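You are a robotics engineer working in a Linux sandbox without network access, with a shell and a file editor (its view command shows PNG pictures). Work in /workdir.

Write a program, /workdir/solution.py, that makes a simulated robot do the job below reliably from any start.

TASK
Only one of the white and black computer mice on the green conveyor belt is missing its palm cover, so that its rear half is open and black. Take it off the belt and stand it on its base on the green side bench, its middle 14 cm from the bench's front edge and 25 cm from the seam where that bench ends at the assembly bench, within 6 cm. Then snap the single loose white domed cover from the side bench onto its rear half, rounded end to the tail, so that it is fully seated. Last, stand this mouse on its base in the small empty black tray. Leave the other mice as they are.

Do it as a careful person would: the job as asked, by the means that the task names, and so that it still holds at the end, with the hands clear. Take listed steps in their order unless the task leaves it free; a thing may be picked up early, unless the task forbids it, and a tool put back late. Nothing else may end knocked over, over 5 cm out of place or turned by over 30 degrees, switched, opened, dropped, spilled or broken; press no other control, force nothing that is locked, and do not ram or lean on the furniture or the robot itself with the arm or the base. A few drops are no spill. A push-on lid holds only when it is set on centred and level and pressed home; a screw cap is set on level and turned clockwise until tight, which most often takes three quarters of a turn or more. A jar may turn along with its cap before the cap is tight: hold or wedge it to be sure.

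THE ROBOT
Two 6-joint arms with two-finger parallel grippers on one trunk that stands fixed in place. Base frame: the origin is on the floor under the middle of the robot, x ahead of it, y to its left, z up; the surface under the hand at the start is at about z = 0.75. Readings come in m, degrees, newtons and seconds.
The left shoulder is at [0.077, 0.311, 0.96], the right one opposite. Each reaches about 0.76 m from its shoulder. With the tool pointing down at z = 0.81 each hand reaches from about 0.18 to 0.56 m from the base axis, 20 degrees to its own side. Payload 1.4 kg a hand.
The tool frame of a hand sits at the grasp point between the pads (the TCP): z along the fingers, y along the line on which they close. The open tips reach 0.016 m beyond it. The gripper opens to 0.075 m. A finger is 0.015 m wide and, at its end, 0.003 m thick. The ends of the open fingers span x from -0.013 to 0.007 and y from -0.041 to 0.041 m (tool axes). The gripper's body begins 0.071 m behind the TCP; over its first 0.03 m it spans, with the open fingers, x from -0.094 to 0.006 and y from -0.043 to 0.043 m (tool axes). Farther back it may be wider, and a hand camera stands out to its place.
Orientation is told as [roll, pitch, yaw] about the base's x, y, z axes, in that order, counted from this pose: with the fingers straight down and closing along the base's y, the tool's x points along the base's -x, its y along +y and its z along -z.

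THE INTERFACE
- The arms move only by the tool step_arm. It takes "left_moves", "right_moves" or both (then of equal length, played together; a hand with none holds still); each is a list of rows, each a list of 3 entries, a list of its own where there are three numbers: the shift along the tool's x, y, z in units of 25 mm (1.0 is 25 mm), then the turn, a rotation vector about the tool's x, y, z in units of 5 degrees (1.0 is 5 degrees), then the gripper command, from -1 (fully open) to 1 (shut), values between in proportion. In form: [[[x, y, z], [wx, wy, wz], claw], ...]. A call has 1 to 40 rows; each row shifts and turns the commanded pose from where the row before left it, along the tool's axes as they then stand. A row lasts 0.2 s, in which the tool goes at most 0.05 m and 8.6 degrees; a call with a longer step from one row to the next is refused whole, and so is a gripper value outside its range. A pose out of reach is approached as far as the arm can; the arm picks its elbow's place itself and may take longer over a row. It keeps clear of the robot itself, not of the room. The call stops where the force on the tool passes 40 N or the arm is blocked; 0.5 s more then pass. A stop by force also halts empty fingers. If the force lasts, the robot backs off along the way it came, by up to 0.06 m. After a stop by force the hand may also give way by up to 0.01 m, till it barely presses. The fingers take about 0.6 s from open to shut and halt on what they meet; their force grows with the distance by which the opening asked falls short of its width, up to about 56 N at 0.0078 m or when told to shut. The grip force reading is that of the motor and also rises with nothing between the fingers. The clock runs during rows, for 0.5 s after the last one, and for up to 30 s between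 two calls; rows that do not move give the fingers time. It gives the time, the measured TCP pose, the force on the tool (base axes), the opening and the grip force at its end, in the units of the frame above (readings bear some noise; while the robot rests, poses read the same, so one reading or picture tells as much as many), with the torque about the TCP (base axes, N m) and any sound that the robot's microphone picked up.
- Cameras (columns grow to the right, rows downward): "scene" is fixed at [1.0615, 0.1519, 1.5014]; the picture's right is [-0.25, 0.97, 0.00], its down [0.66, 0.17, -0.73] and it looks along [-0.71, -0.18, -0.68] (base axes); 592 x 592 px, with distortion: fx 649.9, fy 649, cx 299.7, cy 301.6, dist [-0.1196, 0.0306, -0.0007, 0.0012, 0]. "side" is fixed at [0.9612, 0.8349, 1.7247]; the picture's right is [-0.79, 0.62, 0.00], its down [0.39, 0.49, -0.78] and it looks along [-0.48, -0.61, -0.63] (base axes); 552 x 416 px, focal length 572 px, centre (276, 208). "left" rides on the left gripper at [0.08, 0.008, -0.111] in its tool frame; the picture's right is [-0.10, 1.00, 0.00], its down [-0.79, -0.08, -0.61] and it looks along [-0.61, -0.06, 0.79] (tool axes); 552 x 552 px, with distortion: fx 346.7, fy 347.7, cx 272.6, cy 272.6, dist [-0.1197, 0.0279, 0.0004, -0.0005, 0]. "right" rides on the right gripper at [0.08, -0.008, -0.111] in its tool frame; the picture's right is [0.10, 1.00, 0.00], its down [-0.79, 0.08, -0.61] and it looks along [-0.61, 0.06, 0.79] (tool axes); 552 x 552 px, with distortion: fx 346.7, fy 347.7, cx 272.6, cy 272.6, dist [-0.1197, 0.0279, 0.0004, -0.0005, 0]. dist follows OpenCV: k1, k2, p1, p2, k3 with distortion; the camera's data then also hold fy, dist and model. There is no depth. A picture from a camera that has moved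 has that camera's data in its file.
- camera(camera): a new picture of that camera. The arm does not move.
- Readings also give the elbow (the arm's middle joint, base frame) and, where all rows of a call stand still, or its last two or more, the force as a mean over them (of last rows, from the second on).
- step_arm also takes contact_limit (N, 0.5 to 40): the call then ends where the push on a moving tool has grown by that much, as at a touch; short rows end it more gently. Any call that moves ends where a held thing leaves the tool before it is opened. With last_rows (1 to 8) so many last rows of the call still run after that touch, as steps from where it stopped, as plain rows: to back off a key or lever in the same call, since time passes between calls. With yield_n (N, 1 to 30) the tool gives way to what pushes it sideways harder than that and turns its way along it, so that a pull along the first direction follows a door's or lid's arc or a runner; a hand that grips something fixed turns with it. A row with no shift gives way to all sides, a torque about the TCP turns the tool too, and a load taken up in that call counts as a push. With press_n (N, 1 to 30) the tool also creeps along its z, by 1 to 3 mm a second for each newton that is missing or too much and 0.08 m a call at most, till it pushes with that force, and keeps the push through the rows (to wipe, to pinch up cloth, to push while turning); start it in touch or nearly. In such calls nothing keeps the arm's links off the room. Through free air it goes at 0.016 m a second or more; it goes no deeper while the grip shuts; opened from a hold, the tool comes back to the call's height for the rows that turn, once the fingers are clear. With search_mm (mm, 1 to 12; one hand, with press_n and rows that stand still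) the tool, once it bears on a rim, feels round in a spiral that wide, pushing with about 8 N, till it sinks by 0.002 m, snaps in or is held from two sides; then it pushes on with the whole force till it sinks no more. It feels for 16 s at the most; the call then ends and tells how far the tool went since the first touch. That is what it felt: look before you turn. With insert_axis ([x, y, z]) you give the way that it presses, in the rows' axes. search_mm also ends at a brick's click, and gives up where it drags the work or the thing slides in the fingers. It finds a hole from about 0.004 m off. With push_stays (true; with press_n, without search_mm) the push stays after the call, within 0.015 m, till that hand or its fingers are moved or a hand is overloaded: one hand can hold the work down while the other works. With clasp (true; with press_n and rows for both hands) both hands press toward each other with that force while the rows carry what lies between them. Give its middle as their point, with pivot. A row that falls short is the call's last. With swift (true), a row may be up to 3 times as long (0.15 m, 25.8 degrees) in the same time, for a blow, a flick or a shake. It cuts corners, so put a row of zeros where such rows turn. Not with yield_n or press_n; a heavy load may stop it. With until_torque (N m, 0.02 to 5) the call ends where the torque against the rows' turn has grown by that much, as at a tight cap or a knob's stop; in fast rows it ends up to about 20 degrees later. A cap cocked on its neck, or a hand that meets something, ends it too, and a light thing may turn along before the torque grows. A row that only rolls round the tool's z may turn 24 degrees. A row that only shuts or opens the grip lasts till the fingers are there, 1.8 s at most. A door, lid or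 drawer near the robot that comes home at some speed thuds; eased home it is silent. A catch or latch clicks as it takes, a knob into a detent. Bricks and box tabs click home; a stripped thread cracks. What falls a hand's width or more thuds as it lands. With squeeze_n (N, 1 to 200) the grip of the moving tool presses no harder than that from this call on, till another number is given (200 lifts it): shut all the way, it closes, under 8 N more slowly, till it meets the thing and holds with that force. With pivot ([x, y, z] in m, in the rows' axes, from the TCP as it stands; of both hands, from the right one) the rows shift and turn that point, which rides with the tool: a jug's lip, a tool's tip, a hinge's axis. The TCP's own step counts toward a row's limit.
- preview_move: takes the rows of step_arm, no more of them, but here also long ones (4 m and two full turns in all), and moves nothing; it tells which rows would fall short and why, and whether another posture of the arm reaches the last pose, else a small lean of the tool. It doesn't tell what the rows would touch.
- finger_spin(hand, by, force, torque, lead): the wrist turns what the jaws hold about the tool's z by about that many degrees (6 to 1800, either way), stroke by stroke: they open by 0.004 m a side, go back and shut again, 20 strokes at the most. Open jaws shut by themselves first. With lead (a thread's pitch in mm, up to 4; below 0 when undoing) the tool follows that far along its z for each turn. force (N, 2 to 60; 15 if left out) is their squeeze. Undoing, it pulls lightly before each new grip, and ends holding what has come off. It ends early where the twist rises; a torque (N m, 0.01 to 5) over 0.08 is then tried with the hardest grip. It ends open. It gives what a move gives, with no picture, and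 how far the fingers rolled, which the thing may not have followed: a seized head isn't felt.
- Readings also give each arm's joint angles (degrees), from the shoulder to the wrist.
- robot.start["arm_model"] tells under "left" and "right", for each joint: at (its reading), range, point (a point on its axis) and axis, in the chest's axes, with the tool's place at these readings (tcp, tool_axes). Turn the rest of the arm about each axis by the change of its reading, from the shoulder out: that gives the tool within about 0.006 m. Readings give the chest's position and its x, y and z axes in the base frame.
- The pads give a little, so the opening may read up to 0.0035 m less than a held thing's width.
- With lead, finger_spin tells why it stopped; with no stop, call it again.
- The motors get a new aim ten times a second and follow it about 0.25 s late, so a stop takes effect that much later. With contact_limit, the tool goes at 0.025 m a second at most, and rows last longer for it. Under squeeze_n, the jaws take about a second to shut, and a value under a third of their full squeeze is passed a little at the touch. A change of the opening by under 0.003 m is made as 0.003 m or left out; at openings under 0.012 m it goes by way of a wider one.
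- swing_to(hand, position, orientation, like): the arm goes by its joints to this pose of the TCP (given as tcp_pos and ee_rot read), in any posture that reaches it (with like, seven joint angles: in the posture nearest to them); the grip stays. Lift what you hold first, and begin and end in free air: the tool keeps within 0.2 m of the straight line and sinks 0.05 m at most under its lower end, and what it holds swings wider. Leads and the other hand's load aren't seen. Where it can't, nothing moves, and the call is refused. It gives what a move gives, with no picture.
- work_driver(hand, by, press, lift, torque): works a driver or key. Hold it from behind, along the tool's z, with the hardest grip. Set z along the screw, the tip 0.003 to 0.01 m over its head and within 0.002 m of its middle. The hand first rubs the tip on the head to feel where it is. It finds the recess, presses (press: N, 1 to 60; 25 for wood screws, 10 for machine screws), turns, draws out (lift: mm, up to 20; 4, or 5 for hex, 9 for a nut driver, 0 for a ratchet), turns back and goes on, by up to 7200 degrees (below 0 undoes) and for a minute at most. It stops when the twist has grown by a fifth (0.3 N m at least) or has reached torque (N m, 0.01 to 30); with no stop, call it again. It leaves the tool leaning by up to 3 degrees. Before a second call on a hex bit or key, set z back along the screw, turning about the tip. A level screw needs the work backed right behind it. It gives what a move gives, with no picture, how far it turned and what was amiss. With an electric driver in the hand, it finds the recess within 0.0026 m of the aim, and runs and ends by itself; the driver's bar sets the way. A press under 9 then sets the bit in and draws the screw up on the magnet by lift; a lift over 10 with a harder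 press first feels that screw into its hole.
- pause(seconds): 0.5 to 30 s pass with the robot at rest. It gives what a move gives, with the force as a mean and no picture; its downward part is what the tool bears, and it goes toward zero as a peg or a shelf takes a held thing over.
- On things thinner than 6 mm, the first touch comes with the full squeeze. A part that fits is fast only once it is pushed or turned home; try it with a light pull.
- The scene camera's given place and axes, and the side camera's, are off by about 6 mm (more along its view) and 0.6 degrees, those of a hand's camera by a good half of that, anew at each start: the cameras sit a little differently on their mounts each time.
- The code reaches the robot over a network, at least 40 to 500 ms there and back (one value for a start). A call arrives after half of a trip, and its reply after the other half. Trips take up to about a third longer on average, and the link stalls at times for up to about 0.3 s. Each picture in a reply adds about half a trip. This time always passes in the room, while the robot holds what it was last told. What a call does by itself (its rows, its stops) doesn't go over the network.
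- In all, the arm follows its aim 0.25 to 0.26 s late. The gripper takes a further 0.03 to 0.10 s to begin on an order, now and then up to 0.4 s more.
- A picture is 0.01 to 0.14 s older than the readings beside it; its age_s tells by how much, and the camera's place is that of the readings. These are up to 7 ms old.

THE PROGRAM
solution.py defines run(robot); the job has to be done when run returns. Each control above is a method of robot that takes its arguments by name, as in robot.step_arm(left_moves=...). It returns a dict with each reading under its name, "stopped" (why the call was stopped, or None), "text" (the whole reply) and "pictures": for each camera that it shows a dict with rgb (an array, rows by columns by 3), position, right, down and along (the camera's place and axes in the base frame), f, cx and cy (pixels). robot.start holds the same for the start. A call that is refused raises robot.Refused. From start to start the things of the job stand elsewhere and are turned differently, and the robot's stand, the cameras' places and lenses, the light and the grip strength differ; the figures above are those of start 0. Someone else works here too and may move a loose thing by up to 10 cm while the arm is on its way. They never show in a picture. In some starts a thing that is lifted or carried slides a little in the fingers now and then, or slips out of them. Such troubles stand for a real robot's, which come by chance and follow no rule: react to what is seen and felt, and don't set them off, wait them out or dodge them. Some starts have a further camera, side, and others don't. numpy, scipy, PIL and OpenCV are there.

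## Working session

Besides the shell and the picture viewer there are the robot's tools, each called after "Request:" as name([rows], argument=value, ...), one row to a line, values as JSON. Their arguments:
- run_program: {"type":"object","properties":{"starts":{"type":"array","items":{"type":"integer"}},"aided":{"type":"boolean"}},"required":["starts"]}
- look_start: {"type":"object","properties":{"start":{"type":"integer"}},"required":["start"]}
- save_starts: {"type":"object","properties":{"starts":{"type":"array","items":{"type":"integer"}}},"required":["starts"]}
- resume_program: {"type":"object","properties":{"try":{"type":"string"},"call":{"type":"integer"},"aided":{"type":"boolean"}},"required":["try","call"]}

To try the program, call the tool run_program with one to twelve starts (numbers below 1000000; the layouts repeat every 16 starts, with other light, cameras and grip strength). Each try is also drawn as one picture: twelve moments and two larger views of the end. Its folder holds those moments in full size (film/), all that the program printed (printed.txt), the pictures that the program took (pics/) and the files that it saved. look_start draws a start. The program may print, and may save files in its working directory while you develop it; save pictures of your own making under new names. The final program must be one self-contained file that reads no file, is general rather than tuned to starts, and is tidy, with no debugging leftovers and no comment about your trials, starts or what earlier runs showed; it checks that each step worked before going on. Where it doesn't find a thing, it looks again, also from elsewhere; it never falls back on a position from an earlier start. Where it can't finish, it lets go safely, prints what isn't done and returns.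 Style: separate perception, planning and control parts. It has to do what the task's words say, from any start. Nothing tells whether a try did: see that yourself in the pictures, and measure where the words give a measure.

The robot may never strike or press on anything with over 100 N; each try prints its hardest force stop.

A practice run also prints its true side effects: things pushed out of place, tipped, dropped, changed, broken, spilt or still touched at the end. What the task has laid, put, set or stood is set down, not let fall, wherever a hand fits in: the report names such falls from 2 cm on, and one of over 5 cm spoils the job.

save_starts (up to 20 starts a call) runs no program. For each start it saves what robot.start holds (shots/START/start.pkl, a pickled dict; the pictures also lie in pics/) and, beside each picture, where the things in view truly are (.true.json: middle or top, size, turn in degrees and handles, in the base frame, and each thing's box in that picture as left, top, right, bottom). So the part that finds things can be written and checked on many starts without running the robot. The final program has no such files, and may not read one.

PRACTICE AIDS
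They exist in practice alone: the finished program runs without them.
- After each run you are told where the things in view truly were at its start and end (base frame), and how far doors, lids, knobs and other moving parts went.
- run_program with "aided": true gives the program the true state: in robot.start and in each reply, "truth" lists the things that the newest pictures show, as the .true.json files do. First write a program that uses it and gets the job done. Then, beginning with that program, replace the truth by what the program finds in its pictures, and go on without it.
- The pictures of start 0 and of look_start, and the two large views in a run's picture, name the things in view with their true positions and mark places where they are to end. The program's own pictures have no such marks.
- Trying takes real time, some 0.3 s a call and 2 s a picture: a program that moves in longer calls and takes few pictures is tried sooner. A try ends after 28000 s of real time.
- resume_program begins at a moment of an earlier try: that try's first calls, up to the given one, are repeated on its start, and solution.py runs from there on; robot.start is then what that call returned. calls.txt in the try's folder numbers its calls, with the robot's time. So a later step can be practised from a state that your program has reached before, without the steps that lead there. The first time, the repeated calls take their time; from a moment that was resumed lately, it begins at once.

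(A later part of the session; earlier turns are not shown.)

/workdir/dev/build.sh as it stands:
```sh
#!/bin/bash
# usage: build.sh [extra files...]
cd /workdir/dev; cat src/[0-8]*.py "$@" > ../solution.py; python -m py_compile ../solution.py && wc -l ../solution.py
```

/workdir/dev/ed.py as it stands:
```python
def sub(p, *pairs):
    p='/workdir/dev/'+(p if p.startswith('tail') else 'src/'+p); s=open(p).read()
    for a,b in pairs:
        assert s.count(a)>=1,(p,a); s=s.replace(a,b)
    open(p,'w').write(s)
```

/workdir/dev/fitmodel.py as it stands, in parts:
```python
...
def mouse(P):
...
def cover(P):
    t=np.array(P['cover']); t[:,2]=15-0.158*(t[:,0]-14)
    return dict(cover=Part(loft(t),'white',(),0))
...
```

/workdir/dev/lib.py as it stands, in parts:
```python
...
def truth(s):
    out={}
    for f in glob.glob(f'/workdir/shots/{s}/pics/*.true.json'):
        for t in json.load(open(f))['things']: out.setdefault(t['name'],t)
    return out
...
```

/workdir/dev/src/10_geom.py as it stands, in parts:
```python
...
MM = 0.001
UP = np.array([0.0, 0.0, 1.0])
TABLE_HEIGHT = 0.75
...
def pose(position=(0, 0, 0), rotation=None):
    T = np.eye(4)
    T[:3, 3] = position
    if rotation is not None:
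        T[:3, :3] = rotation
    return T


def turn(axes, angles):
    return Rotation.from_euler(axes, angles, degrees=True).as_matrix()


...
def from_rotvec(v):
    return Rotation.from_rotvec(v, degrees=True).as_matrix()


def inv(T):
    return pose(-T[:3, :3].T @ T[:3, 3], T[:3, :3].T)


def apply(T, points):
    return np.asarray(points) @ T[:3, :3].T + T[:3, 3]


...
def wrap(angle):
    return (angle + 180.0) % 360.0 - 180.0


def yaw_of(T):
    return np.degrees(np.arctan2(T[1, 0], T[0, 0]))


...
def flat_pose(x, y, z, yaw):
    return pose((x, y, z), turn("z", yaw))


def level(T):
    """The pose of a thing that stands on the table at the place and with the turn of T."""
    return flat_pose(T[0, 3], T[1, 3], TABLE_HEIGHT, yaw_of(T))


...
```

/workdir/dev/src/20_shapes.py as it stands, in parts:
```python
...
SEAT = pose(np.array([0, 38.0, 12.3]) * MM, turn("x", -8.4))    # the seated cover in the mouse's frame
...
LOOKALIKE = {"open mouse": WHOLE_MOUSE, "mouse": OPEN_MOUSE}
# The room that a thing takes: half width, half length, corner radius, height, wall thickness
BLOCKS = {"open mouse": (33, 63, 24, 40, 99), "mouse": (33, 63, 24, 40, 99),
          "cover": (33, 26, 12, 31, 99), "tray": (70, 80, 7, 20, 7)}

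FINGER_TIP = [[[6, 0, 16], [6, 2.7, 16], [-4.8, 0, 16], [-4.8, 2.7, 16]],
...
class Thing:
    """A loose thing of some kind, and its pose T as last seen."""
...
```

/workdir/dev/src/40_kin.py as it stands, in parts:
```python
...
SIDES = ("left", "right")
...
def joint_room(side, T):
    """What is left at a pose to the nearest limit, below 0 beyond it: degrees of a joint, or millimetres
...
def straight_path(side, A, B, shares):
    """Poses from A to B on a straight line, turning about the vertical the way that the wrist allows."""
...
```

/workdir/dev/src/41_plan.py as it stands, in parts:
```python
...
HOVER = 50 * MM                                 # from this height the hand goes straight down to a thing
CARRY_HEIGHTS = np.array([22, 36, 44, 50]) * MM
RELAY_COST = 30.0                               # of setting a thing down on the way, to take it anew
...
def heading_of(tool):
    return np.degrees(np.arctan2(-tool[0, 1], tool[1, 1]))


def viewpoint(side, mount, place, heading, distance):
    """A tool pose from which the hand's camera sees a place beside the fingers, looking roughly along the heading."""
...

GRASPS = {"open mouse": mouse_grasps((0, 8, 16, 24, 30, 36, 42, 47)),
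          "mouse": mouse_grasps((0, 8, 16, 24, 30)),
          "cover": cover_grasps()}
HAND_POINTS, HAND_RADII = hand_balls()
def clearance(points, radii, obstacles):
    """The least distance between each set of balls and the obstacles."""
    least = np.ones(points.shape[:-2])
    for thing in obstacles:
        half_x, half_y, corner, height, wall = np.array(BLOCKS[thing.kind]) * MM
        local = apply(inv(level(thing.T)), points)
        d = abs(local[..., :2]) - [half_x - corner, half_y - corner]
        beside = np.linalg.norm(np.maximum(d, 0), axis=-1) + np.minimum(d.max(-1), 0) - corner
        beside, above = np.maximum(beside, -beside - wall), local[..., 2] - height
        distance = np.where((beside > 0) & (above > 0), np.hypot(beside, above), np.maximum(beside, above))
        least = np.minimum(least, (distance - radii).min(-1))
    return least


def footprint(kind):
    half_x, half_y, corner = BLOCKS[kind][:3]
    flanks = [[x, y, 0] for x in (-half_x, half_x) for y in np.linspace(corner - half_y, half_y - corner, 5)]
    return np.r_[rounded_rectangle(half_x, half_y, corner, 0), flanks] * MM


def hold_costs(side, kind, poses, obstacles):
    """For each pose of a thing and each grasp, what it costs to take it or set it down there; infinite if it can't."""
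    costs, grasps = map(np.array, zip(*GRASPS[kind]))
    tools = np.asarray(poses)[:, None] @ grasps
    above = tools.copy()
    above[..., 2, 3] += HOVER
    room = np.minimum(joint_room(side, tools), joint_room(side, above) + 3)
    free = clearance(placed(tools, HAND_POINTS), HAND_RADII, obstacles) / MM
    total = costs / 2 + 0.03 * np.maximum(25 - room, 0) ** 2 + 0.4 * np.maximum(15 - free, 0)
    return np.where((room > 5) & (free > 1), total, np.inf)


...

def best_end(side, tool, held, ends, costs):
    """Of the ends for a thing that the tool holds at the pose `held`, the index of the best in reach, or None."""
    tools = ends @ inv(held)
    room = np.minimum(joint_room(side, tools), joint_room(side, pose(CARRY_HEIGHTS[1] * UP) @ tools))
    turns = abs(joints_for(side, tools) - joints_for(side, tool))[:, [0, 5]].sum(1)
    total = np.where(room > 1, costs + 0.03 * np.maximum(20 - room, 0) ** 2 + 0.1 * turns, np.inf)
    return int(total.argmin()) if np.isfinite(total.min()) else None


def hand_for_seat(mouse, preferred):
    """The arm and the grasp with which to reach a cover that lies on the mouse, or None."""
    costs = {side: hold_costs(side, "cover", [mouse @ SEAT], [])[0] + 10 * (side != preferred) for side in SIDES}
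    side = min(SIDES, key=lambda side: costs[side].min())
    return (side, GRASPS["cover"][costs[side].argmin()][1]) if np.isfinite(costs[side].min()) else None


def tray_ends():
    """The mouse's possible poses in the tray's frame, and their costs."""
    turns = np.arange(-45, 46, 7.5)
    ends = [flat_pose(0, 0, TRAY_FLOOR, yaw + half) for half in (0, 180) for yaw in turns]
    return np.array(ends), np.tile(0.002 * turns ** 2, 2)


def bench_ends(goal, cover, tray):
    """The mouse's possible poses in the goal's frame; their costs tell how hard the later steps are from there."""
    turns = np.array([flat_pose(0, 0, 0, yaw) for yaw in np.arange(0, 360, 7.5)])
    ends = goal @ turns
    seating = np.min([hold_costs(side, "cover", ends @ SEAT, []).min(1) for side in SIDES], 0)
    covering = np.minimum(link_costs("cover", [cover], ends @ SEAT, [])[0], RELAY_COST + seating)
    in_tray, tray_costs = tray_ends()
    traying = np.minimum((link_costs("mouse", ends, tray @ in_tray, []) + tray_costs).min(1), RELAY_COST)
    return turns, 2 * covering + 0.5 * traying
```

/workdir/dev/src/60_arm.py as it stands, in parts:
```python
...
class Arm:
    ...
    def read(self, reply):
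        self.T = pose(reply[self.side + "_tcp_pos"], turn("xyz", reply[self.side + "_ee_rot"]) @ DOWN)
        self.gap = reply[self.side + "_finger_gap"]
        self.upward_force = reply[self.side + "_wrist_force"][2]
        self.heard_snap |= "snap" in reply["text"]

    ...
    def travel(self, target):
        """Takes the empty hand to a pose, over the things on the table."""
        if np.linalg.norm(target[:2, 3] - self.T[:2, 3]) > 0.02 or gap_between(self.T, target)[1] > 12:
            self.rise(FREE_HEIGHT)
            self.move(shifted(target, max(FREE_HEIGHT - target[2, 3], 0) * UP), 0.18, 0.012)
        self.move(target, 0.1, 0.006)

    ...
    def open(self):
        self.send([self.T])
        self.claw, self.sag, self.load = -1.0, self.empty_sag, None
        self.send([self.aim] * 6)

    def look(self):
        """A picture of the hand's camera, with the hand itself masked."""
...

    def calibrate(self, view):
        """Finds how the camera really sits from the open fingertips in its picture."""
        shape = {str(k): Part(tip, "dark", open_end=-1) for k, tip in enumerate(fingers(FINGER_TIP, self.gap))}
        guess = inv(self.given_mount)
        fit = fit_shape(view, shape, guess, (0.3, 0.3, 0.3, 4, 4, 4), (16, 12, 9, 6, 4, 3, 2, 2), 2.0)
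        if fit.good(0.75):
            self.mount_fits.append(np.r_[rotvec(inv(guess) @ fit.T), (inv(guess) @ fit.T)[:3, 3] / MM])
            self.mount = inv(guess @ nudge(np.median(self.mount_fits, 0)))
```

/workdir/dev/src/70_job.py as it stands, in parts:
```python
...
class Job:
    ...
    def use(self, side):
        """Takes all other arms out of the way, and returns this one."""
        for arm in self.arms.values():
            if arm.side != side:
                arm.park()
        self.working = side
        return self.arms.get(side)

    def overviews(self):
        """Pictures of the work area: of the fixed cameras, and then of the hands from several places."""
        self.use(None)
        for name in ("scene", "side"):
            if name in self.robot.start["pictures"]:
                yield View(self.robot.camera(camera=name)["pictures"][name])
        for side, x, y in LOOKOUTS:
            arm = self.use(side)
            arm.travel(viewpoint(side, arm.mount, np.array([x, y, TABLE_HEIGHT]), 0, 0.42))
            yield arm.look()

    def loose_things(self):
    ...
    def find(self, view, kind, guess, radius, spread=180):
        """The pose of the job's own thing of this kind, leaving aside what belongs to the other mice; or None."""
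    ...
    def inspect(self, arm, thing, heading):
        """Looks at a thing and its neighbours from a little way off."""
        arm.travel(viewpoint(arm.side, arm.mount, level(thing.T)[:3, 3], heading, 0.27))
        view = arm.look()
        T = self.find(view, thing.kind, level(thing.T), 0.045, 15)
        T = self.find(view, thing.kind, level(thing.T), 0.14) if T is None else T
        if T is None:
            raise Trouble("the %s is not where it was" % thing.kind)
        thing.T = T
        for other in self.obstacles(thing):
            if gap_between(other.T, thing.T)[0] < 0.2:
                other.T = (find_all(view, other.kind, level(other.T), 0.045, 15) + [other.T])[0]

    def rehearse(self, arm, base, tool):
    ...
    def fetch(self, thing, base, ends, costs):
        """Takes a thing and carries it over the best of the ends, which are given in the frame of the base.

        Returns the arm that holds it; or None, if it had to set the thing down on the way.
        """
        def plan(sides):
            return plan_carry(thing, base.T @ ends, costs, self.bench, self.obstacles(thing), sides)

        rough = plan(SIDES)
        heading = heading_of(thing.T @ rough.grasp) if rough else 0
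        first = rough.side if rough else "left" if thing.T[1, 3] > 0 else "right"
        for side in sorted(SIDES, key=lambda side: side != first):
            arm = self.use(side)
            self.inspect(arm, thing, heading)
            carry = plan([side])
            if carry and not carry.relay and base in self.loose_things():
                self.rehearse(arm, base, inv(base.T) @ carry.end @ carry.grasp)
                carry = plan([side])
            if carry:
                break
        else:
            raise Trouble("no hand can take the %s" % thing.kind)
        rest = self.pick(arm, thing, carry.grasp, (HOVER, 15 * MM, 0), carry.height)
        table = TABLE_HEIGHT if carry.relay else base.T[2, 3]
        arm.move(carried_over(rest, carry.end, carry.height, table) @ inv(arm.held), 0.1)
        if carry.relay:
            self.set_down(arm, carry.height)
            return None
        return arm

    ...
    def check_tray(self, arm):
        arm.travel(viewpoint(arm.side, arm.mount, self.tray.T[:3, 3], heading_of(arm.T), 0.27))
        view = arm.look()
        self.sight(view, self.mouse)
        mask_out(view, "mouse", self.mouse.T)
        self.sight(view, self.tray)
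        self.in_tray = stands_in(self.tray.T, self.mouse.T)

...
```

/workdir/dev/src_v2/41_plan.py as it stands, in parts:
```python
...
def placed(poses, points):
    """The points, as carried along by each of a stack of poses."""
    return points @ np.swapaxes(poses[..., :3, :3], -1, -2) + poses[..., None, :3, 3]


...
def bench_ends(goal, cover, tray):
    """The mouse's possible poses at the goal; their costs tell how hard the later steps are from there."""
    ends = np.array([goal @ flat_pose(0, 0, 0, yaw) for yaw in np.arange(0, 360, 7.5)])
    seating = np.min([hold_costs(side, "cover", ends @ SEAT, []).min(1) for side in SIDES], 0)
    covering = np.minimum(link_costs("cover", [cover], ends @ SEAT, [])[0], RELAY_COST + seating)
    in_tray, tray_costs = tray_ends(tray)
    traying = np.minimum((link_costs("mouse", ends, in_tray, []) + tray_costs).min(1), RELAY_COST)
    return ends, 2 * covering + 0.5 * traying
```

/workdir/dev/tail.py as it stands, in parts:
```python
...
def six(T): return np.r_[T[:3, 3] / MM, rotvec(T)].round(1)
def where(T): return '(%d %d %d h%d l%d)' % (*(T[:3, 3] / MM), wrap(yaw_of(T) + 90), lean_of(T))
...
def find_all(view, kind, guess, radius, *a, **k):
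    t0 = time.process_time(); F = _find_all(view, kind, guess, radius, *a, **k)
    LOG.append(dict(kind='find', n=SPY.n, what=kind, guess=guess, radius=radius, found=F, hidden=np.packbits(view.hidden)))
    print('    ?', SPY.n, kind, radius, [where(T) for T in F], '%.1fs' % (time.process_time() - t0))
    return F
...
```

```bash
cd /workdir/dev; export OMP_NUM_THREADS=1 OPENBLAS_NUM_THREADS=1; cp -r src src_v3; python - <<'E'
from ed import sub
sub('20_shapes.py',('''# The room that a thing takes: half width, half length, corner radius, height, wall thickness
BLOCKS = {"open mouse": (33, 63, 24, 40, 99), "mouse": (33, 63, 24, 40, 99),
          "cover": (33, 26, 12, 31, 99), "tray": (70, 80, 7, 20, 7)}
''','''# The room that a thing takes: half width, half length, corner radius, wall thickness, and its height along y
MOUSE_BLOCK = (33, 63, 24, 99, ((-63, -30, 0, 40, 63), (25, 36, 40, 40, 30)))
BLOCKS = {"open mouse": MOUSE_BLOCK, "mouse": MOUSE_BLOCK,
          "cover": (33, 26, 12, 99, ((0,), (31,))), "tray": (70, 80, 7, 7, ((0,), (20,)))}
'''))
s=open('src/41_plan.py').read()
a=s.index('def hold_costs'); b=s.index('def best_end')
s=s[:a]+'''def hold_costs(side, kind, frame, poses, obstacles):
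    """For each pose of a thing in a frame and each grasp, what it costs to take it or set it down there.

    The frame is one that the arm has seen, with the arm's own errors in it. That decides what is in reach,
    while the room around the hand is that of the level table. What can't be done costs infinitely much.
    """
    costs, grasps = map(np.array, zip(*GRASPS[kind]))
    tools = np.asarray(poses)[:, None] @ grasps
    room = np.minimum(joint_room(side, frame @ tools), joint_room(side, pose(HOVER * UP) @ frame @ tools) + 5)
    free = clearance(placed(level(frame) @ tools, HAND_POINTS), HAND_RADII, obstacles) / MM
    total = costs / 2 + 0.03 * np.maximum(25 - room, 0) ** 2 + 0.4 * np.maximum(15 - free, 0)
    return np.where((room > 3) & (free > 0), total, np.inf)


def link_costs(kind, starts, ends, obstacles):
    """The least cost of taking a thing from each start to each end, with either arm; both are (frame, poses)."""
    return np.min([(hold_costs(side, kind, *starts, obstacles)[:, None] + hold_costs(side, kind, *ends, obstacles)).min(2)
                   for side in SIDES], 0)


def free_spots(kind, bench, obstacles):
    """Poses, in the side bench's frame, at which a thing can be set down on it."""
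    spots = np.array([flat_pose(x, y, 0, yaw) for x in (0.10, 0.14, 0.18) for y in np.arange(0.06, 0.31, 0.04)
                      for yaw in range(0, 360, 15)])
    return spots[clearance(placed(bench @ spots, footprint(kind)), 0, obstacles) > 0.03]


def carried_over(start, end, height):
    """The pose of a thing that rested at the start, turned like the end and held over it at a height (z)."""
    return pose((*end[:2, 3], height), turn("z", yaw_of(end) - yaw_of(start)) @ start[:3, :3])


def carry_height(side, thing, end, grasp, obstacles):
    """The lowest height over the table at which the straight way to the end is free and within reach, or None."""
    points = np.r_[HAND_POINTS, apply(inv(grasp), footprint(thing.kind))]
    radii = np.r_[HAND_RADII, np.zeros(len(points) - len(HAND_RADII))]

    def way(start, height):
        A, B = (carried_over(start, place, TABLE_HEIGHT + height) @ grasp for place in (start, end))
        return np.array(straight_path(side, A, B, np.linspace(0, 1, 30)))

    for height in CARRY_HEIGHTS:
        if joint_room(side, way(thing.T, height)).min() < 0:
            return None
        free = clearance(placed(way(level(thing.T), height), points), radii, obstacles)
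        if free.min() > min(13 * MM, free[0] - MM) or (height == CARRY_HEIGHTS[-1] and free.min() > 0):
            return height
    return None


class Carry:
    """One way of moving a thing: arm, tool pose on the thing, where to, how high, and whether that is a relay."""

    def __init__(self, side, grasp, end, height, relay):
        self.side, self.grasp, self.end, self.height, self.relay = side, grasp, end, height, relay


def plan_carry(thing, base, ends, end_costs, bench, obstacles, sides=SIDES):
    """The best next carry that takes a thing to one of the ends, which are given in the frame of the base,
    or to a spot from which it can get there; None if there is none."""
    spots = free_spots(thing.kind, bench, obstacles)
    onward = (link_costs(thing.kind, (bench, spots), (base, ends), obstacles) + end_costs).min(1)
    targets, costs = np.r_[base @ ends, bench @ spots], np.r_[end_costs, RELAY_COST + onward]
    costs += 0.02 * abs(wrap(np.array([yaw_of(T) for T in targets]) - yaw_of(thing.T)))
    options = []
    for side in sides:
        setting = np.concatenate([hold_costs(side, thing.kind, *where, obstacles) for where in ((base, ends), (bench, spots))])
        total = hold_costs(side, thing.kind, thing.T, [np.eye(4)], obstacles) + setting + costs[:, None]
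        options += [(total[i, k], side, i, k) for i, k in np.argwhere(np.isfinite(total))]
    best_cost, best = np.inf, None
    for cost, side, i, k in sorted(options)[:300]:
        if cost >= best_cost:
            break
        grasp = GRASPS[thing.kind][k][1]
        height = carry_height(side, thing, targets[i], grasp, obstacles)
        if height is not None and cost + 0.15 * (height - CARRY_HEIGHTS[0]) / MM < best_cost:
            best_cost = cost + 0.15 * (height - CARRY_HEIGHTS[0]) / MM
            best = Carry(side, grasp, targets[i], height, i >= len(ends))
    return best


'''+s[b:]
open('src/41_plan.py','w').write(s)
sub('41_plan.py',
('''        half_x, half_y, corner, height, wall = np.array(BLOCKS[thing.kind]) * MM
''','''        half_x, half_y, corner, wall, ridge = (np.array(entry) * MM for entry in BLOCKS[thing.kind])
'''),('local[..., 2] - height','local[..., 2] - np.interp(local[..., 1], *ridge)'),
('hold_costs(side, "cover", [mouse @ SEAT], [])','hold_costs(side, "cover", mouse, [SEAT], [])'),
('''    turns = np.array([flat_pose(0, 0, 0, yaw) for yaw in np.arange(0, 360, 7.5)])
    ends = goal @ turns
    seating = np.min([hold_costs(side, "cover", ends @ SEAT, []).min(1) for side in SIDES], 0)
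    covering = np.minimum(link_costs("cover", [cover], ends @ SEAT, [])[0], RELAY_COST + seating)
''','''    ends = np.array([flat_pose(0, 0, 0, yaw) for yaw in np.arange(0, 360, 7.5)])
    seating = np.min([hold_costs(side, "cover", goal, ends @ SEAT, []).min(1) for side in SIDES], 0)
    covering = np.minimum(link_costs("cover", (cover, [np.eye(4)]), (goal, ends @ SEAT), [])[0], RELAY_COST + seating)
'''),('link_costs("mouse", ends, tray @ in_tray, [])','link_costs("mouse", (goal, ends), (tray, in_tray), [])'),('    return turns, 2','    return ends, 2'),
('(0, 8, 16, 24, 30, 36, 42, 47)','(0, 8, 16, 24, 28, 32, 36, 40, 44, 47)'))
sub('70_job.py',
('plan_carry(thing, base.T @ ends, costs,','plan_carry(thing, base.T, ends, costs,'),
('carried_over(rest, carry.end, carry.height, table)','carried_over(rest, carry.end, table + carry.height)'),
('''        arm.travel(viewpoint(arm.side, arm.mount, level(thing.T)[:3, 3], heading, 0.27))
        view = arm.look()
        T = self.find(view, thing.kind, level(thing.T), 0.045, 15)
''','''        view = arm.look_at(thing, heading)
        T = self.find(view, thing.kind, level(thing.T), 0.045, 15)
'''),
('''                other.T = (find_all(view, other.kind, level(other.T), 0.045, 15) + [other.T])[0]
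''','''                where = other.kind, level(other.T), 0.045, 15
                other.T = (find_all(view, *where) or find_all(arm.look_at(other, heading), *where) or [other.T])[0]
'''),
('''        arm.travel(viewpoint(arm.side, arm.mount, self.tray.T[:3, 3], heading_of(arm.T), 0.27))
        view = arm.look()
''','''        view = arm.look_at(self.tray, heading_of(arm.T))
'''),
('''            arm = self.use(side)
            arm.travel(viewpoint(side, arm.mount, np.array([x, y, TABLE_HEIGHT]), 0, 0.42))
            yield arm.look()
''','''            yield self.use(side).look_at(flat_pose(x, y, 0, 0), 0, 0.42)
'''),('arm.look_at(thing,','arm.look_at(thing.T,'),('arm.look_at(other,','arm.look_at(other.T,'),('arm.look_at(self.tray,','arm.look_at(self.tray.T,'))
sub('60_arm.py',('''    def calibrate(self''','''    def look_at(self, place, heading, distance=0.27):
        """A picture of the table around a pose, from a distance."""
        self.travel(viewpoint(self.side, self.mount, level(place)[:3, 3], heading, distance))
        return self.look()

    def calibrate(self'''))
E
cat > t8.py <<'E'
from lib import *
def world(s):
    T=truth(s); bx,by=T['side bench']['top'][:2]; bench=flat_pose(bx-.14,by-.24,.75,0)
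    m=T['loose-covered mouse']; mouse=Thing('open mouse',flat_pose(*m['centre'][:2],.753,m['yaw'])); cover=Thing('cover',flat_pose(bx,by-.15,.75,-90))
    tray=Thing('tray',flat_pose(*T['black tray']['top'][:2],.75,T['black tray']['yaw']))
    others=[Thing('mouse',flat_pose(bx+.26,by+.22,.753,-90)),Thing('mouse',flat_pose(bx+.248,by-.093,.753,-105))]
    return bench,mouse,cover,tray,others
def gd(kind,g):
    tip=apply(g if kind!='cover' else SEAT@g,[0,0,.016])/MM; G=g if kind!='cover' else SEAT@g
    return 'y%d h%d t%d'%(tip[1],heading_of(G),np.degrees(np.arccos(min(1,-G[2,2]))).round())
def pd(t,p): return 'NONE' if p is None else '%s %s h%d->%d z%d%s'%(p.side[0],gd(t.kind,p.grasp),wrap(yaw_of(t.T)+90),wrap(yaw_of(p.end)+90),p.height/MM,' RELAY' if p.relay else '')
def whole(bench,mouse,cover,tray,others,rng=None):
    goal=bench@pose((.14,.25,0)); o=[]
    def noisy(T):
        if rng is None: return T
        return pose(T[:3,3]+rng.normal(0,[.004,.004,.004])+[0,0,.003],from_rotvec(rng.normal(0,[2.3,2.3,1.3]))@T[:3,:3])
    def go(t,base,ends,costs,obs):
        for _ in range(3):
            t.T=noisy(level(t.T)); p=plan_carry(t,noisy(base),ends,costs,bench,obs); o.append(pd(t,p))
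            if p is None: return False
            t.T=level(p.end)
            if not p.relay: return True
    if go(mouse,goal,*bench_ends(goal,cover.T,tray.T),others+[cover,tray]):
        go(cover,mouse.T,np.array([SEAT]),np.zeros(1),others+[mouse,tray]); mouse.kind='mouse'
        go(mouse,tray.T,*tray_ends(),others+[tray])
    return o
if __name__=='__main__':
  for s in range(16):
    t0=time.time(); print(s,' | '.join(whole(*world(s))),round(time.time()-t0,1))
E
python t8.py
```

```text
0 l y23 h-89 t16 h154->150 z22 | r y24 h89 t0 h0->150 z50 | r y20 h89 t0 h150->110 z36 1.8
1 l y20 h89 t8 h-63->-37 z22 | l y24 h89 t8 h0->-37 z50 | r y20 h89 t0 h-37->-72 z36 1.4
2 l y20 h-89 t24 h-150->-135 z22 | l y24 h89 t0 h0->-135 z50 | r y28 h-89 t8 h-135->-95 z36 1.4
3 l y29 h89 t32 h-60->-45 z22 | l y24 h89 t0 h0->-45 z50 | r y20 h89 t0 h-45->41 z36 1.5
4 l y25 h89 t24 h16->-45 z22 | l y24 h89 t0 h0->-45 z50 | r y20 h89 t0 h-45->45 z36 1.4
5 l y-38 h89 t32 h-65->-82 z22 | l y24 h89 t0 h0->-82 z50 | r y35 h-89 t0 h-82->-93 z36 1.4
6 l y20 h-89 t36 h167->-127 z22 | l y24 h89 t0 h0->-127 z50 | r y23 h-89 t16 h-127->-174 z36 1.8
7 l y20 h-89 t24 h-171->150 z22 | r y24 h89 t0 h0->150 z50 | r y35 h-89 t0 h150->144 z36 1.6
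8 l y-36 h89 t36 h-26->-90 z22 | l y24 h89 t0 h0->-90 z50 | r y35 h-89 t0 h-90->-93 z36 1.4
9 l y29 h89 t32 h8->7 z22 | l y24 h89 t0 h0->7 z50 | r y25 h89 t24 h7->64 z36 1.4
10 l y-38 h89 t32 h-3->30 z22 | l y24 h89 t0 h0->30 z50 | l y28 h89 t30 h30->-62 z36 1.5
11 l y25 h89 t24 h-9->-45 z22 | l y24 h89 t0 h0->-45 z50 | r y20 h89 t0 h-45->-46 z36 1.3
12 l y27 h89 t28 h0->59 z22 | l y24 h89 t8 h0->59 z50 | l y28 h-89 t8 h59->73 z36 1.3
13 l y-38 h89 t32 h-35->-82 z22 | l y24 h89 t0 h0->-82 z50 | r y35 h-89 t0 h-82->-172 z36 1.5
14 l y-35 h89 t40 h-29->-90 z22 | l y24 h89 t0 h0->-90 z50 | r y35 h-89 t0 h-90->-162 z36 1.5
15 l y34 h89 t40 h-40->-82 z22 | l y24 h89 t0 h0->-82 z50 | r y28 h-89 t8 h-82->-142 z36 1.4
```

```bash
cd /workdir/dev; export OMP_NUM_THREADS=1 OPENBLAS_NUM_THREADS=1; cat > t22.py <<'E'
from t8 import *
mode=sys.argv[1]; rng=np.random.default_rng(int(sys.argv[3]) if len(sys.argv)>3 else 1); n=bad=rel=0
for rep in range(int(sys.argv[2])):
  for s in range(16):
    W=world(s); bench,mouse,cover,tray,others=W; tag=''
    if mode!='n':
        t={'m':mouse,'c':cover,'t':tray}[mode[rep%len(mode)]]; T0=t.T
        for _ in range(100):
            a=rng.uniform(0,6.28); t.T=flat_pose(*(T0[:2,3]+rng.uniform(.04,.1)*np.array([np.cos(a),np.sin(a)])),.75,yaw_of(T0)+rng.uniform(-20,20))
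            P=apply(t.T,footprint(t.kind)); x=apply(inv(bench),P)
            if clearance(P[None],0,[o for o in [mouse,cover,tray]+others if o is not t])[0]>.015 and x[:,0].min()>0.005 and (t is mouse or x[:,0].max()<.29) and (t is not mouse or x[:,0].min()>.3): break
        tag='%s (%d %d h%d)'%(t.kind,*t.T[:2,3]/MM,wrap(yaw_of(t.T)+90))
    o=whole(*W,rng); n+=1; rel+=any('RELAY' in x for x in o)
    if 'NONE' in o: bad+=1; print(s,tag,'step',len(o))
print(mode,n,'bad',bad,'relay',rel)
E
(python t22.py n 8 > /tmp/a & python t22.py mct 9 > /tmp/b; wait); cat /tmp/a; cat /tmp/b | tr '\n' ';'
```

```text
0  step 3
5  step 1
6  step 3
9  step 3
10  step 3
11  step 3
12  step 3
13  step 3
0  step 3
2  step 3
5  step 3
6  step 3
7  step 3
8  step 3
9  step 3
13  step 3
15  step 3
1  step 3
2  step 3
4  step 3
5  step 3
6  step 3
7  step 3
9  step 3
13  step 3
0  step 3
2  step 3
5  step 3
7  step 3
8  step 3
11  step 3
12  step 3
13  step 3
14  step 3
3  step 3
4  step 3
5  step 3
7  step 3
8  step 3
13  step 4
14  step 3
0  step 3
1  step 3
4  step 3
5  step 3
7  step 3
8  step 3
9  step 3
12  step 3
13  step 3
14  step 3
1  step 3
3  step 3
4  step 3
6  step 3
7  step 3
9  step 3
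12  step 3
13  step 3
15  step 3
0  step 3
1  step 3
4  step 3
5  step 3
6  step 3
7  step 3
8  step 3
9  step 3
11  step 3
n 128 bad 69 relay 1
0 open mouse (638 155 h150) step 3;2 open mouse (564 163 h-140) step 3;3 open mouse (552 140 h-60) step 3;4 open mouse (576 133 h4) step 3;9 open mouse (706 224 h0) step 3;11 open mouse (578 198 h-17) step 3;12 open mouse (656 300 h1) step 3;13 open mouse (727 205 h-21) step 1;14 open mouse (777 84 h-23) step 1;15 open mouse (648 229 h-29) step 3;1 cover (205 18 h13) step 3;4 cover (391 -103 h13) step 3;5 cover (364 -18 h-18) step 3;6 cover (407 53 h1) step 3;7 cover (390 -51 h13) step 3;9 cover (245 -45 h8) step 3;10 cover (348 120 h-4) step 3;12 cover (254 89 h-11) step 3;13 cover (414 -94 h0) step 3;15 cover (282 -88 h5) step 3;1 tray (246 -251 h95) step 3;2 tray (326 -268 h-106) step 3;3 tray (303 -384 h66) step 3;4 tray (340 -383 h-130) step 3;5 tray (401 -406 h-73) step 3;6 tray (368 -156 h166) step 3;7 tray (324 -396 h150) step 3;9 tray (331 -387 h-102) step 3;10 tray (403 -238 h90) step 3;11 tray (361 -253 h111) step 3;12 tray (244 -111 h-94) step 3;13 tray (321 -345 h-154) step 3;14 tray (312 -282 h19) step 3;0 open mouse (569 110 h154) step 3;3 open mouse (661 106 h-52) step 3;5 open mouse (599 158 h-73) step 3;6 open mouse (775 190 h178) step 1;7 open mouse (603 136 h-167) step 3;9 open mouse (641 180 h-4) step 3;12 open mouse (671 244 h-15) step 3;14 open mouse (741 223 h-45) step 1;15 open mouse (560 161 h-50) step 3;0 cover (289 -46 h7) step 3;3 cover (388 -88 h14) step 3;6 cover (428 -44 h2) step 3;7 cover (398 -21 h12) step 3;8 cover (266 -103 h8) step 3;10 cover (348 116 h16) step 3;11 cover (344 73 h-15) step 3;12 cover (309 91 h-4) step 3;13 cover (415 -39 h5) step 3;14 cover (280 -111 h9) step 3;2 tray (340 -310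 h-120) step 3;3 tray (351 -251 h50) step 3;5 tray (305 -425 h-61) step 3;7 tray (320 -230 h141) step 3;9 tray (382 -255 h-115) step 3;11 tray (351 -206 h117) step 3;12 tray (247 -187 h-102) step 3;13 tray (388 -327 h-162) step 3;15 tray (395 -273 h-165) step 3;1 open mouse (572 191 h-75) step 3;3 open mouse (631 101 h-45) step 3;5 open mouse (665 156 h-81) step 1;6 open mouse (752 190 h153) step 1;11 open mouse (653 107 h-15) step 3;13 open mouse (652 158 h-50) step 3;14 open mouse (784 129 h-18) step 1;15 open mouse (691 201 h-32) step 3;2 cover (418 -81 h6) step 3;3 cover (319 -19 h-7) step 3;5 cover (258 -58 h-19) step 1;6 cover (369 41 h-7) step 3;12 cover (243 5 h-7) step 3;13 cover (399 -95 h8) step 3;15 cover (306 63 h-7) step 3;1 tray (278 -372 h91) step 3;3 tray (383 -295 h49) step 3;4 tray (334 -231 h-107) step 3;6 tray (386 -182 h159) step 3;8 tray (405 -321 h-82) step 3;9 tray (403 -303 h-96) step 3;10 tray (450 -240 h106) step 3;15 tray (337 -359 h-157) step 3;mct 144 bad 84 relay 1;
```

```bash
cd /workdir/dev; export OMP_NUM_THREADS=1 OPENBLAS_NUM_THREADS=1; python - <<'E'
from t8 import *
rng=np.random.default_rng(0)
for k in range(6):
    W=world(9); o=whole(*W,rng); print(o)
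    bench,mouse,cover,tray,others=W
    if 'NONE' in o:
        print(six(mouse.T),six(cover.T)); obs=others+[tray]
        for side in SIDES: print(hold_costs(side,'mouse',mouse.T,[np.eye(4)],obs))
        break
E
```

```text
['l y29 h89 t32 h8->15 z22', 'NONE', 'r y25 h89 t24 h15->64 z36']
[ 357.  -317.9  750.     0.     0.   -25. ] [330.7 -20.9 748.   -0.3  -2.3 -90.4]
[[inf inf inf inf inf inf inf inf inf inf inf inf inf inf inf inf]]
[[ 0.    0.19  0.77 10.21  1.73 11.08  2.7  11.97  9.12 10.62 13.32 11.34   inf 14.75   inf   inf]]
```

```bash
cd /workdir/dev; export OMP_NUM_THREADS=1 OPENBLAS_NUM_THREADS=1; python - <<'E'
s=open('t8.py').read()
s=s.replace("t.T=noisy(level(t.T)); p=plan_carry(t,noisy(base),ends,costs,bench,obs)","t.T=noisy(level(t.T)); base.T=noisy(level(base.T)); p=plan_carry(t,base.T,ends,costs,bench,obs)").replace("go(mouse,goal,","go(mouse,Thing('goal',goal),").replace("go(cover,mouse.T,","if not go(cover,mouse,").replace("others+[mouse,tray]); mouse.kind='mouse'","others+[mouse,tray]): return o\n        mouse.kind='mouse'").replace("go(mouse,tray.T,","go(mouse,tray,")
open('t8.py','w').write(s)
E
(python t22.py n 8 > /tmp/a & python t22.py mct 9 > /tmp/b; wait); cat /tmp/a | tr '\n' ';'; echo; cat /tmp/b | tr '\n' ';'
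```

```text
5  step 1;n 128 bad 1 relay 0;
13 open mouse (727 205 h-21) step 1;14 open mouse (777 84 h-23) step 1;6 cover (407 53 h1) step 2;10 cover (394 123 h-16) step 2;5 open mouse (602 167 h-80) step 1;8 open mouse (736 167 h-37) step 1;1 open mouse (615 204 h-81) step 1;5 open mouse (678 121 h-73) step 1;13 open mouse (729 199 h-51) step 1;15 open mouse (700 233 h-53) step 1;15 cover (340 76 h12) step 2;mct 144 bad 11 relay 3;
```

```bash
cd /workdir/dev; ./build.sh tail.py
```

```text
1514 ../solution.py
```

Request:
run_program(starts=[1005,2018,3027,4036,5045,60054,70071,80088,123457,234570,345675,456796])

```text
start 1005: the program ran to its end; ended at 249 s after 158 calls; force stops 0; side effects: none; picture: runs/022_start1005/film.png
truly, at the start (base frame, m): loose-covered mouse middle [0.686, 0.186, 0.772], turned -125.0 degrees; side bench top [0.34, 0.08, 0.75], turned -90.0 degrees; black tray top [0.356, -0.279, 0.754], turned 98.0 degrees; bag of light guides middle [0.355, 0.5, 0.798], turned -90.0 degrees; white palm cover middle [0.34, -0.07, 0.762], turned -90.0 degrees; black parts tray middle [0.356, -0.279, 0.76], turned 98.0 degrees; left mouse button middle [0.554, 0.639, 0.78], turned to -0.0 degrees (shut 0.0, open 1.0); scroll wheel middle [0.55, 0.659, 0.777], turned to -0.0 degrees (shut 0.0, open 360.0); frosted light guide middle [0.515, -0.215, 0.757], turned -81.0 degrees; yellow speed button middle [0.574, 0.653, 0.787], slid to -0.0 (shut 0.0, open 0.001); right mouse button middle [0.562, 0.674, 0.78], turned to -0.0 degrees (shut 0.0, open 1.0); frosted light guide middle [0.53, -0.238, 0.759], turned 0.0 degrees; finished mouse middle [0.584, 0.65, 0.772], turned -104.0 degrees; frosted light guide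 middle [0.543, -0.225, 0.752], turned -157.0 degrees; frosted light guide middle [0.545, -0.239, 0.758], turned -134.0 degrees; frosted light guide middle [0.548, -0.251, 0.76], turned -110.0 degrees
truly, at the end (base frame, m): loose-covered mouse middle [0.357, -0.28, 0.773], turned 98.0 degrees; side bench top [0.34, 0.08, 0.75], turned -90.0 degrees; black tray top [0.356, -0.279, 0.754], turned 98.0 degrees; bag of light guides middle [0.355, 0.5, 0.798], turned -90.0 degrees; white palm cover middle [0.319, -0.285, 0.778], turned 98.0 degrees; frosted light guide middle [0.346, -0.281, 0.782], turned 98.0 degrees; yellow speed button middle [0.366, -0.278, 0.788], slid to -0.0 (shut 0.0, open 0.001); right mouse button middle [0.386, -0.294, 0.781], turned to -0.0 degrees (shut 0.0, open 1.0); scroll wheel middle [0.391, -0.275, 0.778], turned to 0.0 degrees (shut 0.0, open 360.0); black parts tray middle [0.356, -0.279, 0.76], turned 98.0 degrees; left mouse button middle [0.381, -0.258, 0.781], turned to -0.0 degrees (shut 0.0, open 1.0); yellow thumb button middle [0.365, -0.247, 0.776], slid to -0.0 (shut 0.0, open 0.001); left mouse button middle [0.554, 0.639, 0.78], turned to -0.0 degrees (shut 0.0, open 1.0); scroll wheel middle [0.55, 0.659, 0.777], turned to -0.0 degrees (shut 0.0, open 360.0); right mouse button middle [0.574, 0.318, 0.78], turned to -0.0 degrees (shut 0.0, open 1.0); scroll wheel middle [0.566, 0.3, 0.777], turned to -0.0 degrees (shut 0.0, open 360.0)
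truly, parts that move: left mouse button turns from 0 (shut) to 1 (open) degrees: -0 at the start, -0 to -0 on the way, -0 at the end; scroll wheel turns from 0 (shut) to 360 (open) degrees: -0 at the start, -0 to -0 on the way, 0 at the end; yellow speed button slides from 0 (shut) to 1 (open) mm: -0 at the start, -0 to -0 on the way, -0 at the end; right mouse button turns from 0 (shut) to 1 (open) degrees: -0 at the start, -0 to -0 on the way, -0 at the end; yellow thumb button slides from 0 (shut) to 1 (open) mm: -0 at the start, -0 to -0 on the way, -0 at the end; left mouse button turns from 0 (shut) to 1 (open) degrees: -0 at the start, -0 to -0 on the way, -0 at the end; scroll wheel turns from 0 (shut) to 360 (open) degrees: -0 at the start, -0 to -0 on the way, -0 at the end; right mouse button turns from 0 (shut) to 1 (open) degrees: -0 at the start, -0 to -0 on the way, -0 at the end
Done.
end 158 t=249

start 2018: the program ran to its end; ended at 270 s after 160 calls; force stops 0; side effects: none; picture: runs/022_start2018/film.png
truly, at the start (base frame, m): loose-covered mouse middle [0.607, 0.21, 0.772], turned 120.0 degrees; side bench top [0.34, 0.13, 0.75], turned -90.0 degrees; black tray top [0.272, -0.299, 0.754], turned 167.0 degrees; bag of light guides middle [0.355, 0.55, 0.798], turned -90.0 degrees; white palm cover middle [0.34, -0.02, 0.762], turned -90.0 degrees; frosted light guide middle [0.515, -0.165, 0.757], turned -81.0 degrees; black parts tray middle [0.272, -0.299, 0.76], turned 167.0 degrees; frosted light guide middle [0.53, -0.188, 0.759], turned 0.0 degrees; frosted light guide middle [0.545, -0.189, 0.758], turned -134.0 degrees; frosted light guide middle [0.543, -0.175, 0.752], turned -157.0 degrees; frosted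 light guide middle [0.548, -0.201, 0.76], turned -110.0 degrees; frosted light guide middle [0.555, -0.214, 0.77], turned -180.0 degrees; frosted light guide middle [0.556, -0.218, 0.761], turned -111.0 degrees; frosted light guide middle [0.57, -0.202, 0.767], turned 52.0 degrees; frosted light guide middle [0.562, -0.224, 0.754], turned -131.0 degrees; frosted light guide middle [0.57, -0.225, 0.762], turned -8.0 degrees
truly, at the end (base frame, m): loose-covered mouse middle [0.27, -0.299, 0.773], turned 167.0 degrees; side bench top [0.34, 0.13, 0.75], turned -90.0 degrees; black tray top [0.272, -0.299, 0.754], turned 167.0 degrees; bag of light guides middle [0.355, 0.55, 0.798], turned -90.0 degrees; white palm cover middle [0.261, -0.336, 0.778], turned 167.0 degrees; frosted light guide middle [0.268, -0.309, 0.782], turned 167.0 degrees; yellow speed button middle [0.272, -0.289, 0.788], slid to -0.0 (shut 0.0, open 0.001); right mouse button middle [0.294, -0.277, 0.781], turned to -0.0 degrees (shut 0.0, open 1.0); black parts tray middle [0.272, -0.299, 0.76], turned 167.0 degrees; yellow thumb button middle [0.243, -0.279, 0.776], slid to -0.0 (shut 0.0, open 0.001); left mouse button middle [0.258, -0.269, 0.781], turned to -0.0 degrees (shut 0.0, open 1.0); scroll wheel middle [0.278, -0.265, 0.778], turned to -0.0 degrees (shut 0.0, open 360.0); right mouse button middle [0.574, 0.368, 0.78], turned to -0.0 degrees (shut 0.0, open 1.0); scroll wheel middle [0.566, 0.35, 0.777], turned to -0.0 degrees (shut 0.0, open 360.0); left mouse button middle [0.574, 0.332, 0.78], turned to -0.0 degrees (shut 0.0, open 1.0); yellow speed button middle [0.591, 0.35, 0.787], slid to -0.0 (shut 0.0, open 0.001)
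truly, parts that move: right mouse button turns from 0 (shut) to 1 (open) degrees: -0 at the start, -0 to -0 on the way, -0 at the end; scroll wheel turns from 0 (shut) to 360 (open) degrees: -0 at the start, -0 to -0 on the way, -0 at the end; left mouse button turns from 0 (shut) to 1 (open) degrees: -0 at the start, -0 to -0 on the way, -0 at the end; yellow speed button slides from 0 (shut) to 1 (open) mm: -0 at the start, -0 to -0 on the way, -0 at the end; left mouse button turns from 0 (shut) to 1 (open) degrees: -0 at the start, -0 to -0 on the way, -0 at the end; yellow thumb button slides from 0 (shut) to 1 (open) mm: -0 at the start, -0 to -0 on the way, -0 at the end; scroll wheel turns from 0 (shut) to 360 (open) degrees: -0 at the start, -0 to -0 on the way, -0 at the end; right mouse button turns from 0 (shut) to 1 (open) degrees: -0 at the start, -0 to -0 on the way, -0 at the end
Done.
end 160 t=269

start 3027: the program ran to its end; ended at 352 s after 183 calls; force stops 0; side effects: none; picture: runs/022_start3027/film.png
truly, at the start (base frame, m): loose-covered mouse middle [0.597, 0.141, 0.772], turned -150.0 degrees; side bench top [0.34, 0.08, 0.75], turned -90.0 degrees; black tray top [0.317, -0.334, 0.754], turned -41.0 degrees; bag of light guides middle [0.355, 0.5, 0.798], turned -90.0 degrees; black parts tray middle [0.317, -0.334, 0.76], turned -41.0 degrees; frosted light guide middle [0.515, -0.215, 0.757], turned -81.0 degrees; frosted light guide middle [0.53, -0.238, 0.759], turned 0.0 degrees; white palm cover middle [0.34, -0.07, 0.762], turned -90.0 degrees; frosted light guide middle [0.555, -0.264, 0.77], turned -180.0 degrees; frosted light guide middle [0.548, -0.251, 0.76], turned -110.0 degrees; frosted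 light guide middle [0.545, -0.239, 0.758], turned -134.0 degrees; frosted light guide middle [0.543, -0.225, 0.752], turned -157.0 degrees; frosted light guide middle [0.556, -0.268, 0.761], turned -111.0 degrees; frosted light guide middle [0.57, -0.252, 0.767], turned 52.0 degrees; frosted light guide middle [0.562, -0.274, 0.754], turned -131.0 degrees; frosted light guide middle [0.57, -0.275, 0.762], turned -8.0 degrees
truly, at the end (base frame, m): loose-covered mouse middle [0.319, -0.331, 0.773], turned -49.0 degrees; side bench top [0.34, 0.08, 0.75], turned -90.0 degrees; black tray top [0.317, -0.334, 0.754], turned -41.0 degrees; bag of light guides middle [0.355, 0.5, 0.798], turned -90.0 degrees; left mouse button middle [0.311, -0.362, 0.781], turned to -0.0 degrees (shut 0.0, open 1.0); scroll wheel middle [0.293, -0.354, 0.778], turned to -0.0 degrees (shut 0.0, open 360.0); yellow speed button middle [0.312, -0.337, 0.788], slid to -0.0 (shut 0.0, open 0.001); yellow thumb button middle [0.33, -0.363, 0.776], slid to -0.0 (shut 0.0, open 0.001); right mouse button middle [0.287, -0.335, 0.781], turned to -0.0 degrees (shut 0.0, open 1.0); frosted light guide middle [0.327, -0.324, 0.782], turned -49.0 degrees; black parts tray middle [0.317, -0.334, 0.76], turned -41.0 degrees; white palm cover middle [0.349, -0.306, 0.778], turned -49.0 degrees; right mouse button middle [0.574, 0.318, 0.78], turned to -0.0 degrees (shut 0.0, open 1.0); frosted light guide middle [0.53, -0.238, 0.759], turned 0.0 degrees; scroll wheel middle [0.566, 0.3, 0.777], turned to -0.0 degrees (shut 0.0, open 360.0); frosted light guide middle [0.556, -0.268, 0.761], turned -111.0 degrees
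truly, parts that move: left mouse button turns from 0 (shut) to 1 (open) degrees: -0 at the start, -0 to -0 on the way, -0 at the end; scroll wheel turns from 0 (shut) to 360 (open) degrees: -0 at the start, -0 to -0 on the way, -0 at the end; right mouse button turns from 0 (shut) to 1 (open) degrees: -0 at the start, -0 to -0 on the way, -0 at the end; scroll wheel turns from 0 (shut) to 360 (open) degrees: -0 at the start, -0 to -0 on the way, -0 at the end; right mouse button turns from 0 (shut) to 1 (open) degrees: -0 at the start, -0 to -0 on the way, -0 at the end; scroll wheel turns from 0 (shut) to 360 (open) degrees: -0 at the start, -0 to -0 on the way, -0 at the end; left mouse button turns from 0 (shut) to 1 (open) degrees: -0 at the start, -0 to -0 on the way, -0 at the end; right mouse button turns from 0 (shut) to 1 (open) degrees: -0 at the start, -0 to -0 on the way, -0 at the end
Done.
end 183 t=352

start 4036: the program ran to its end; ended at 273 s after 172 calls; force stops 0; side effects: none; picture: runs/022_start4036/film.png
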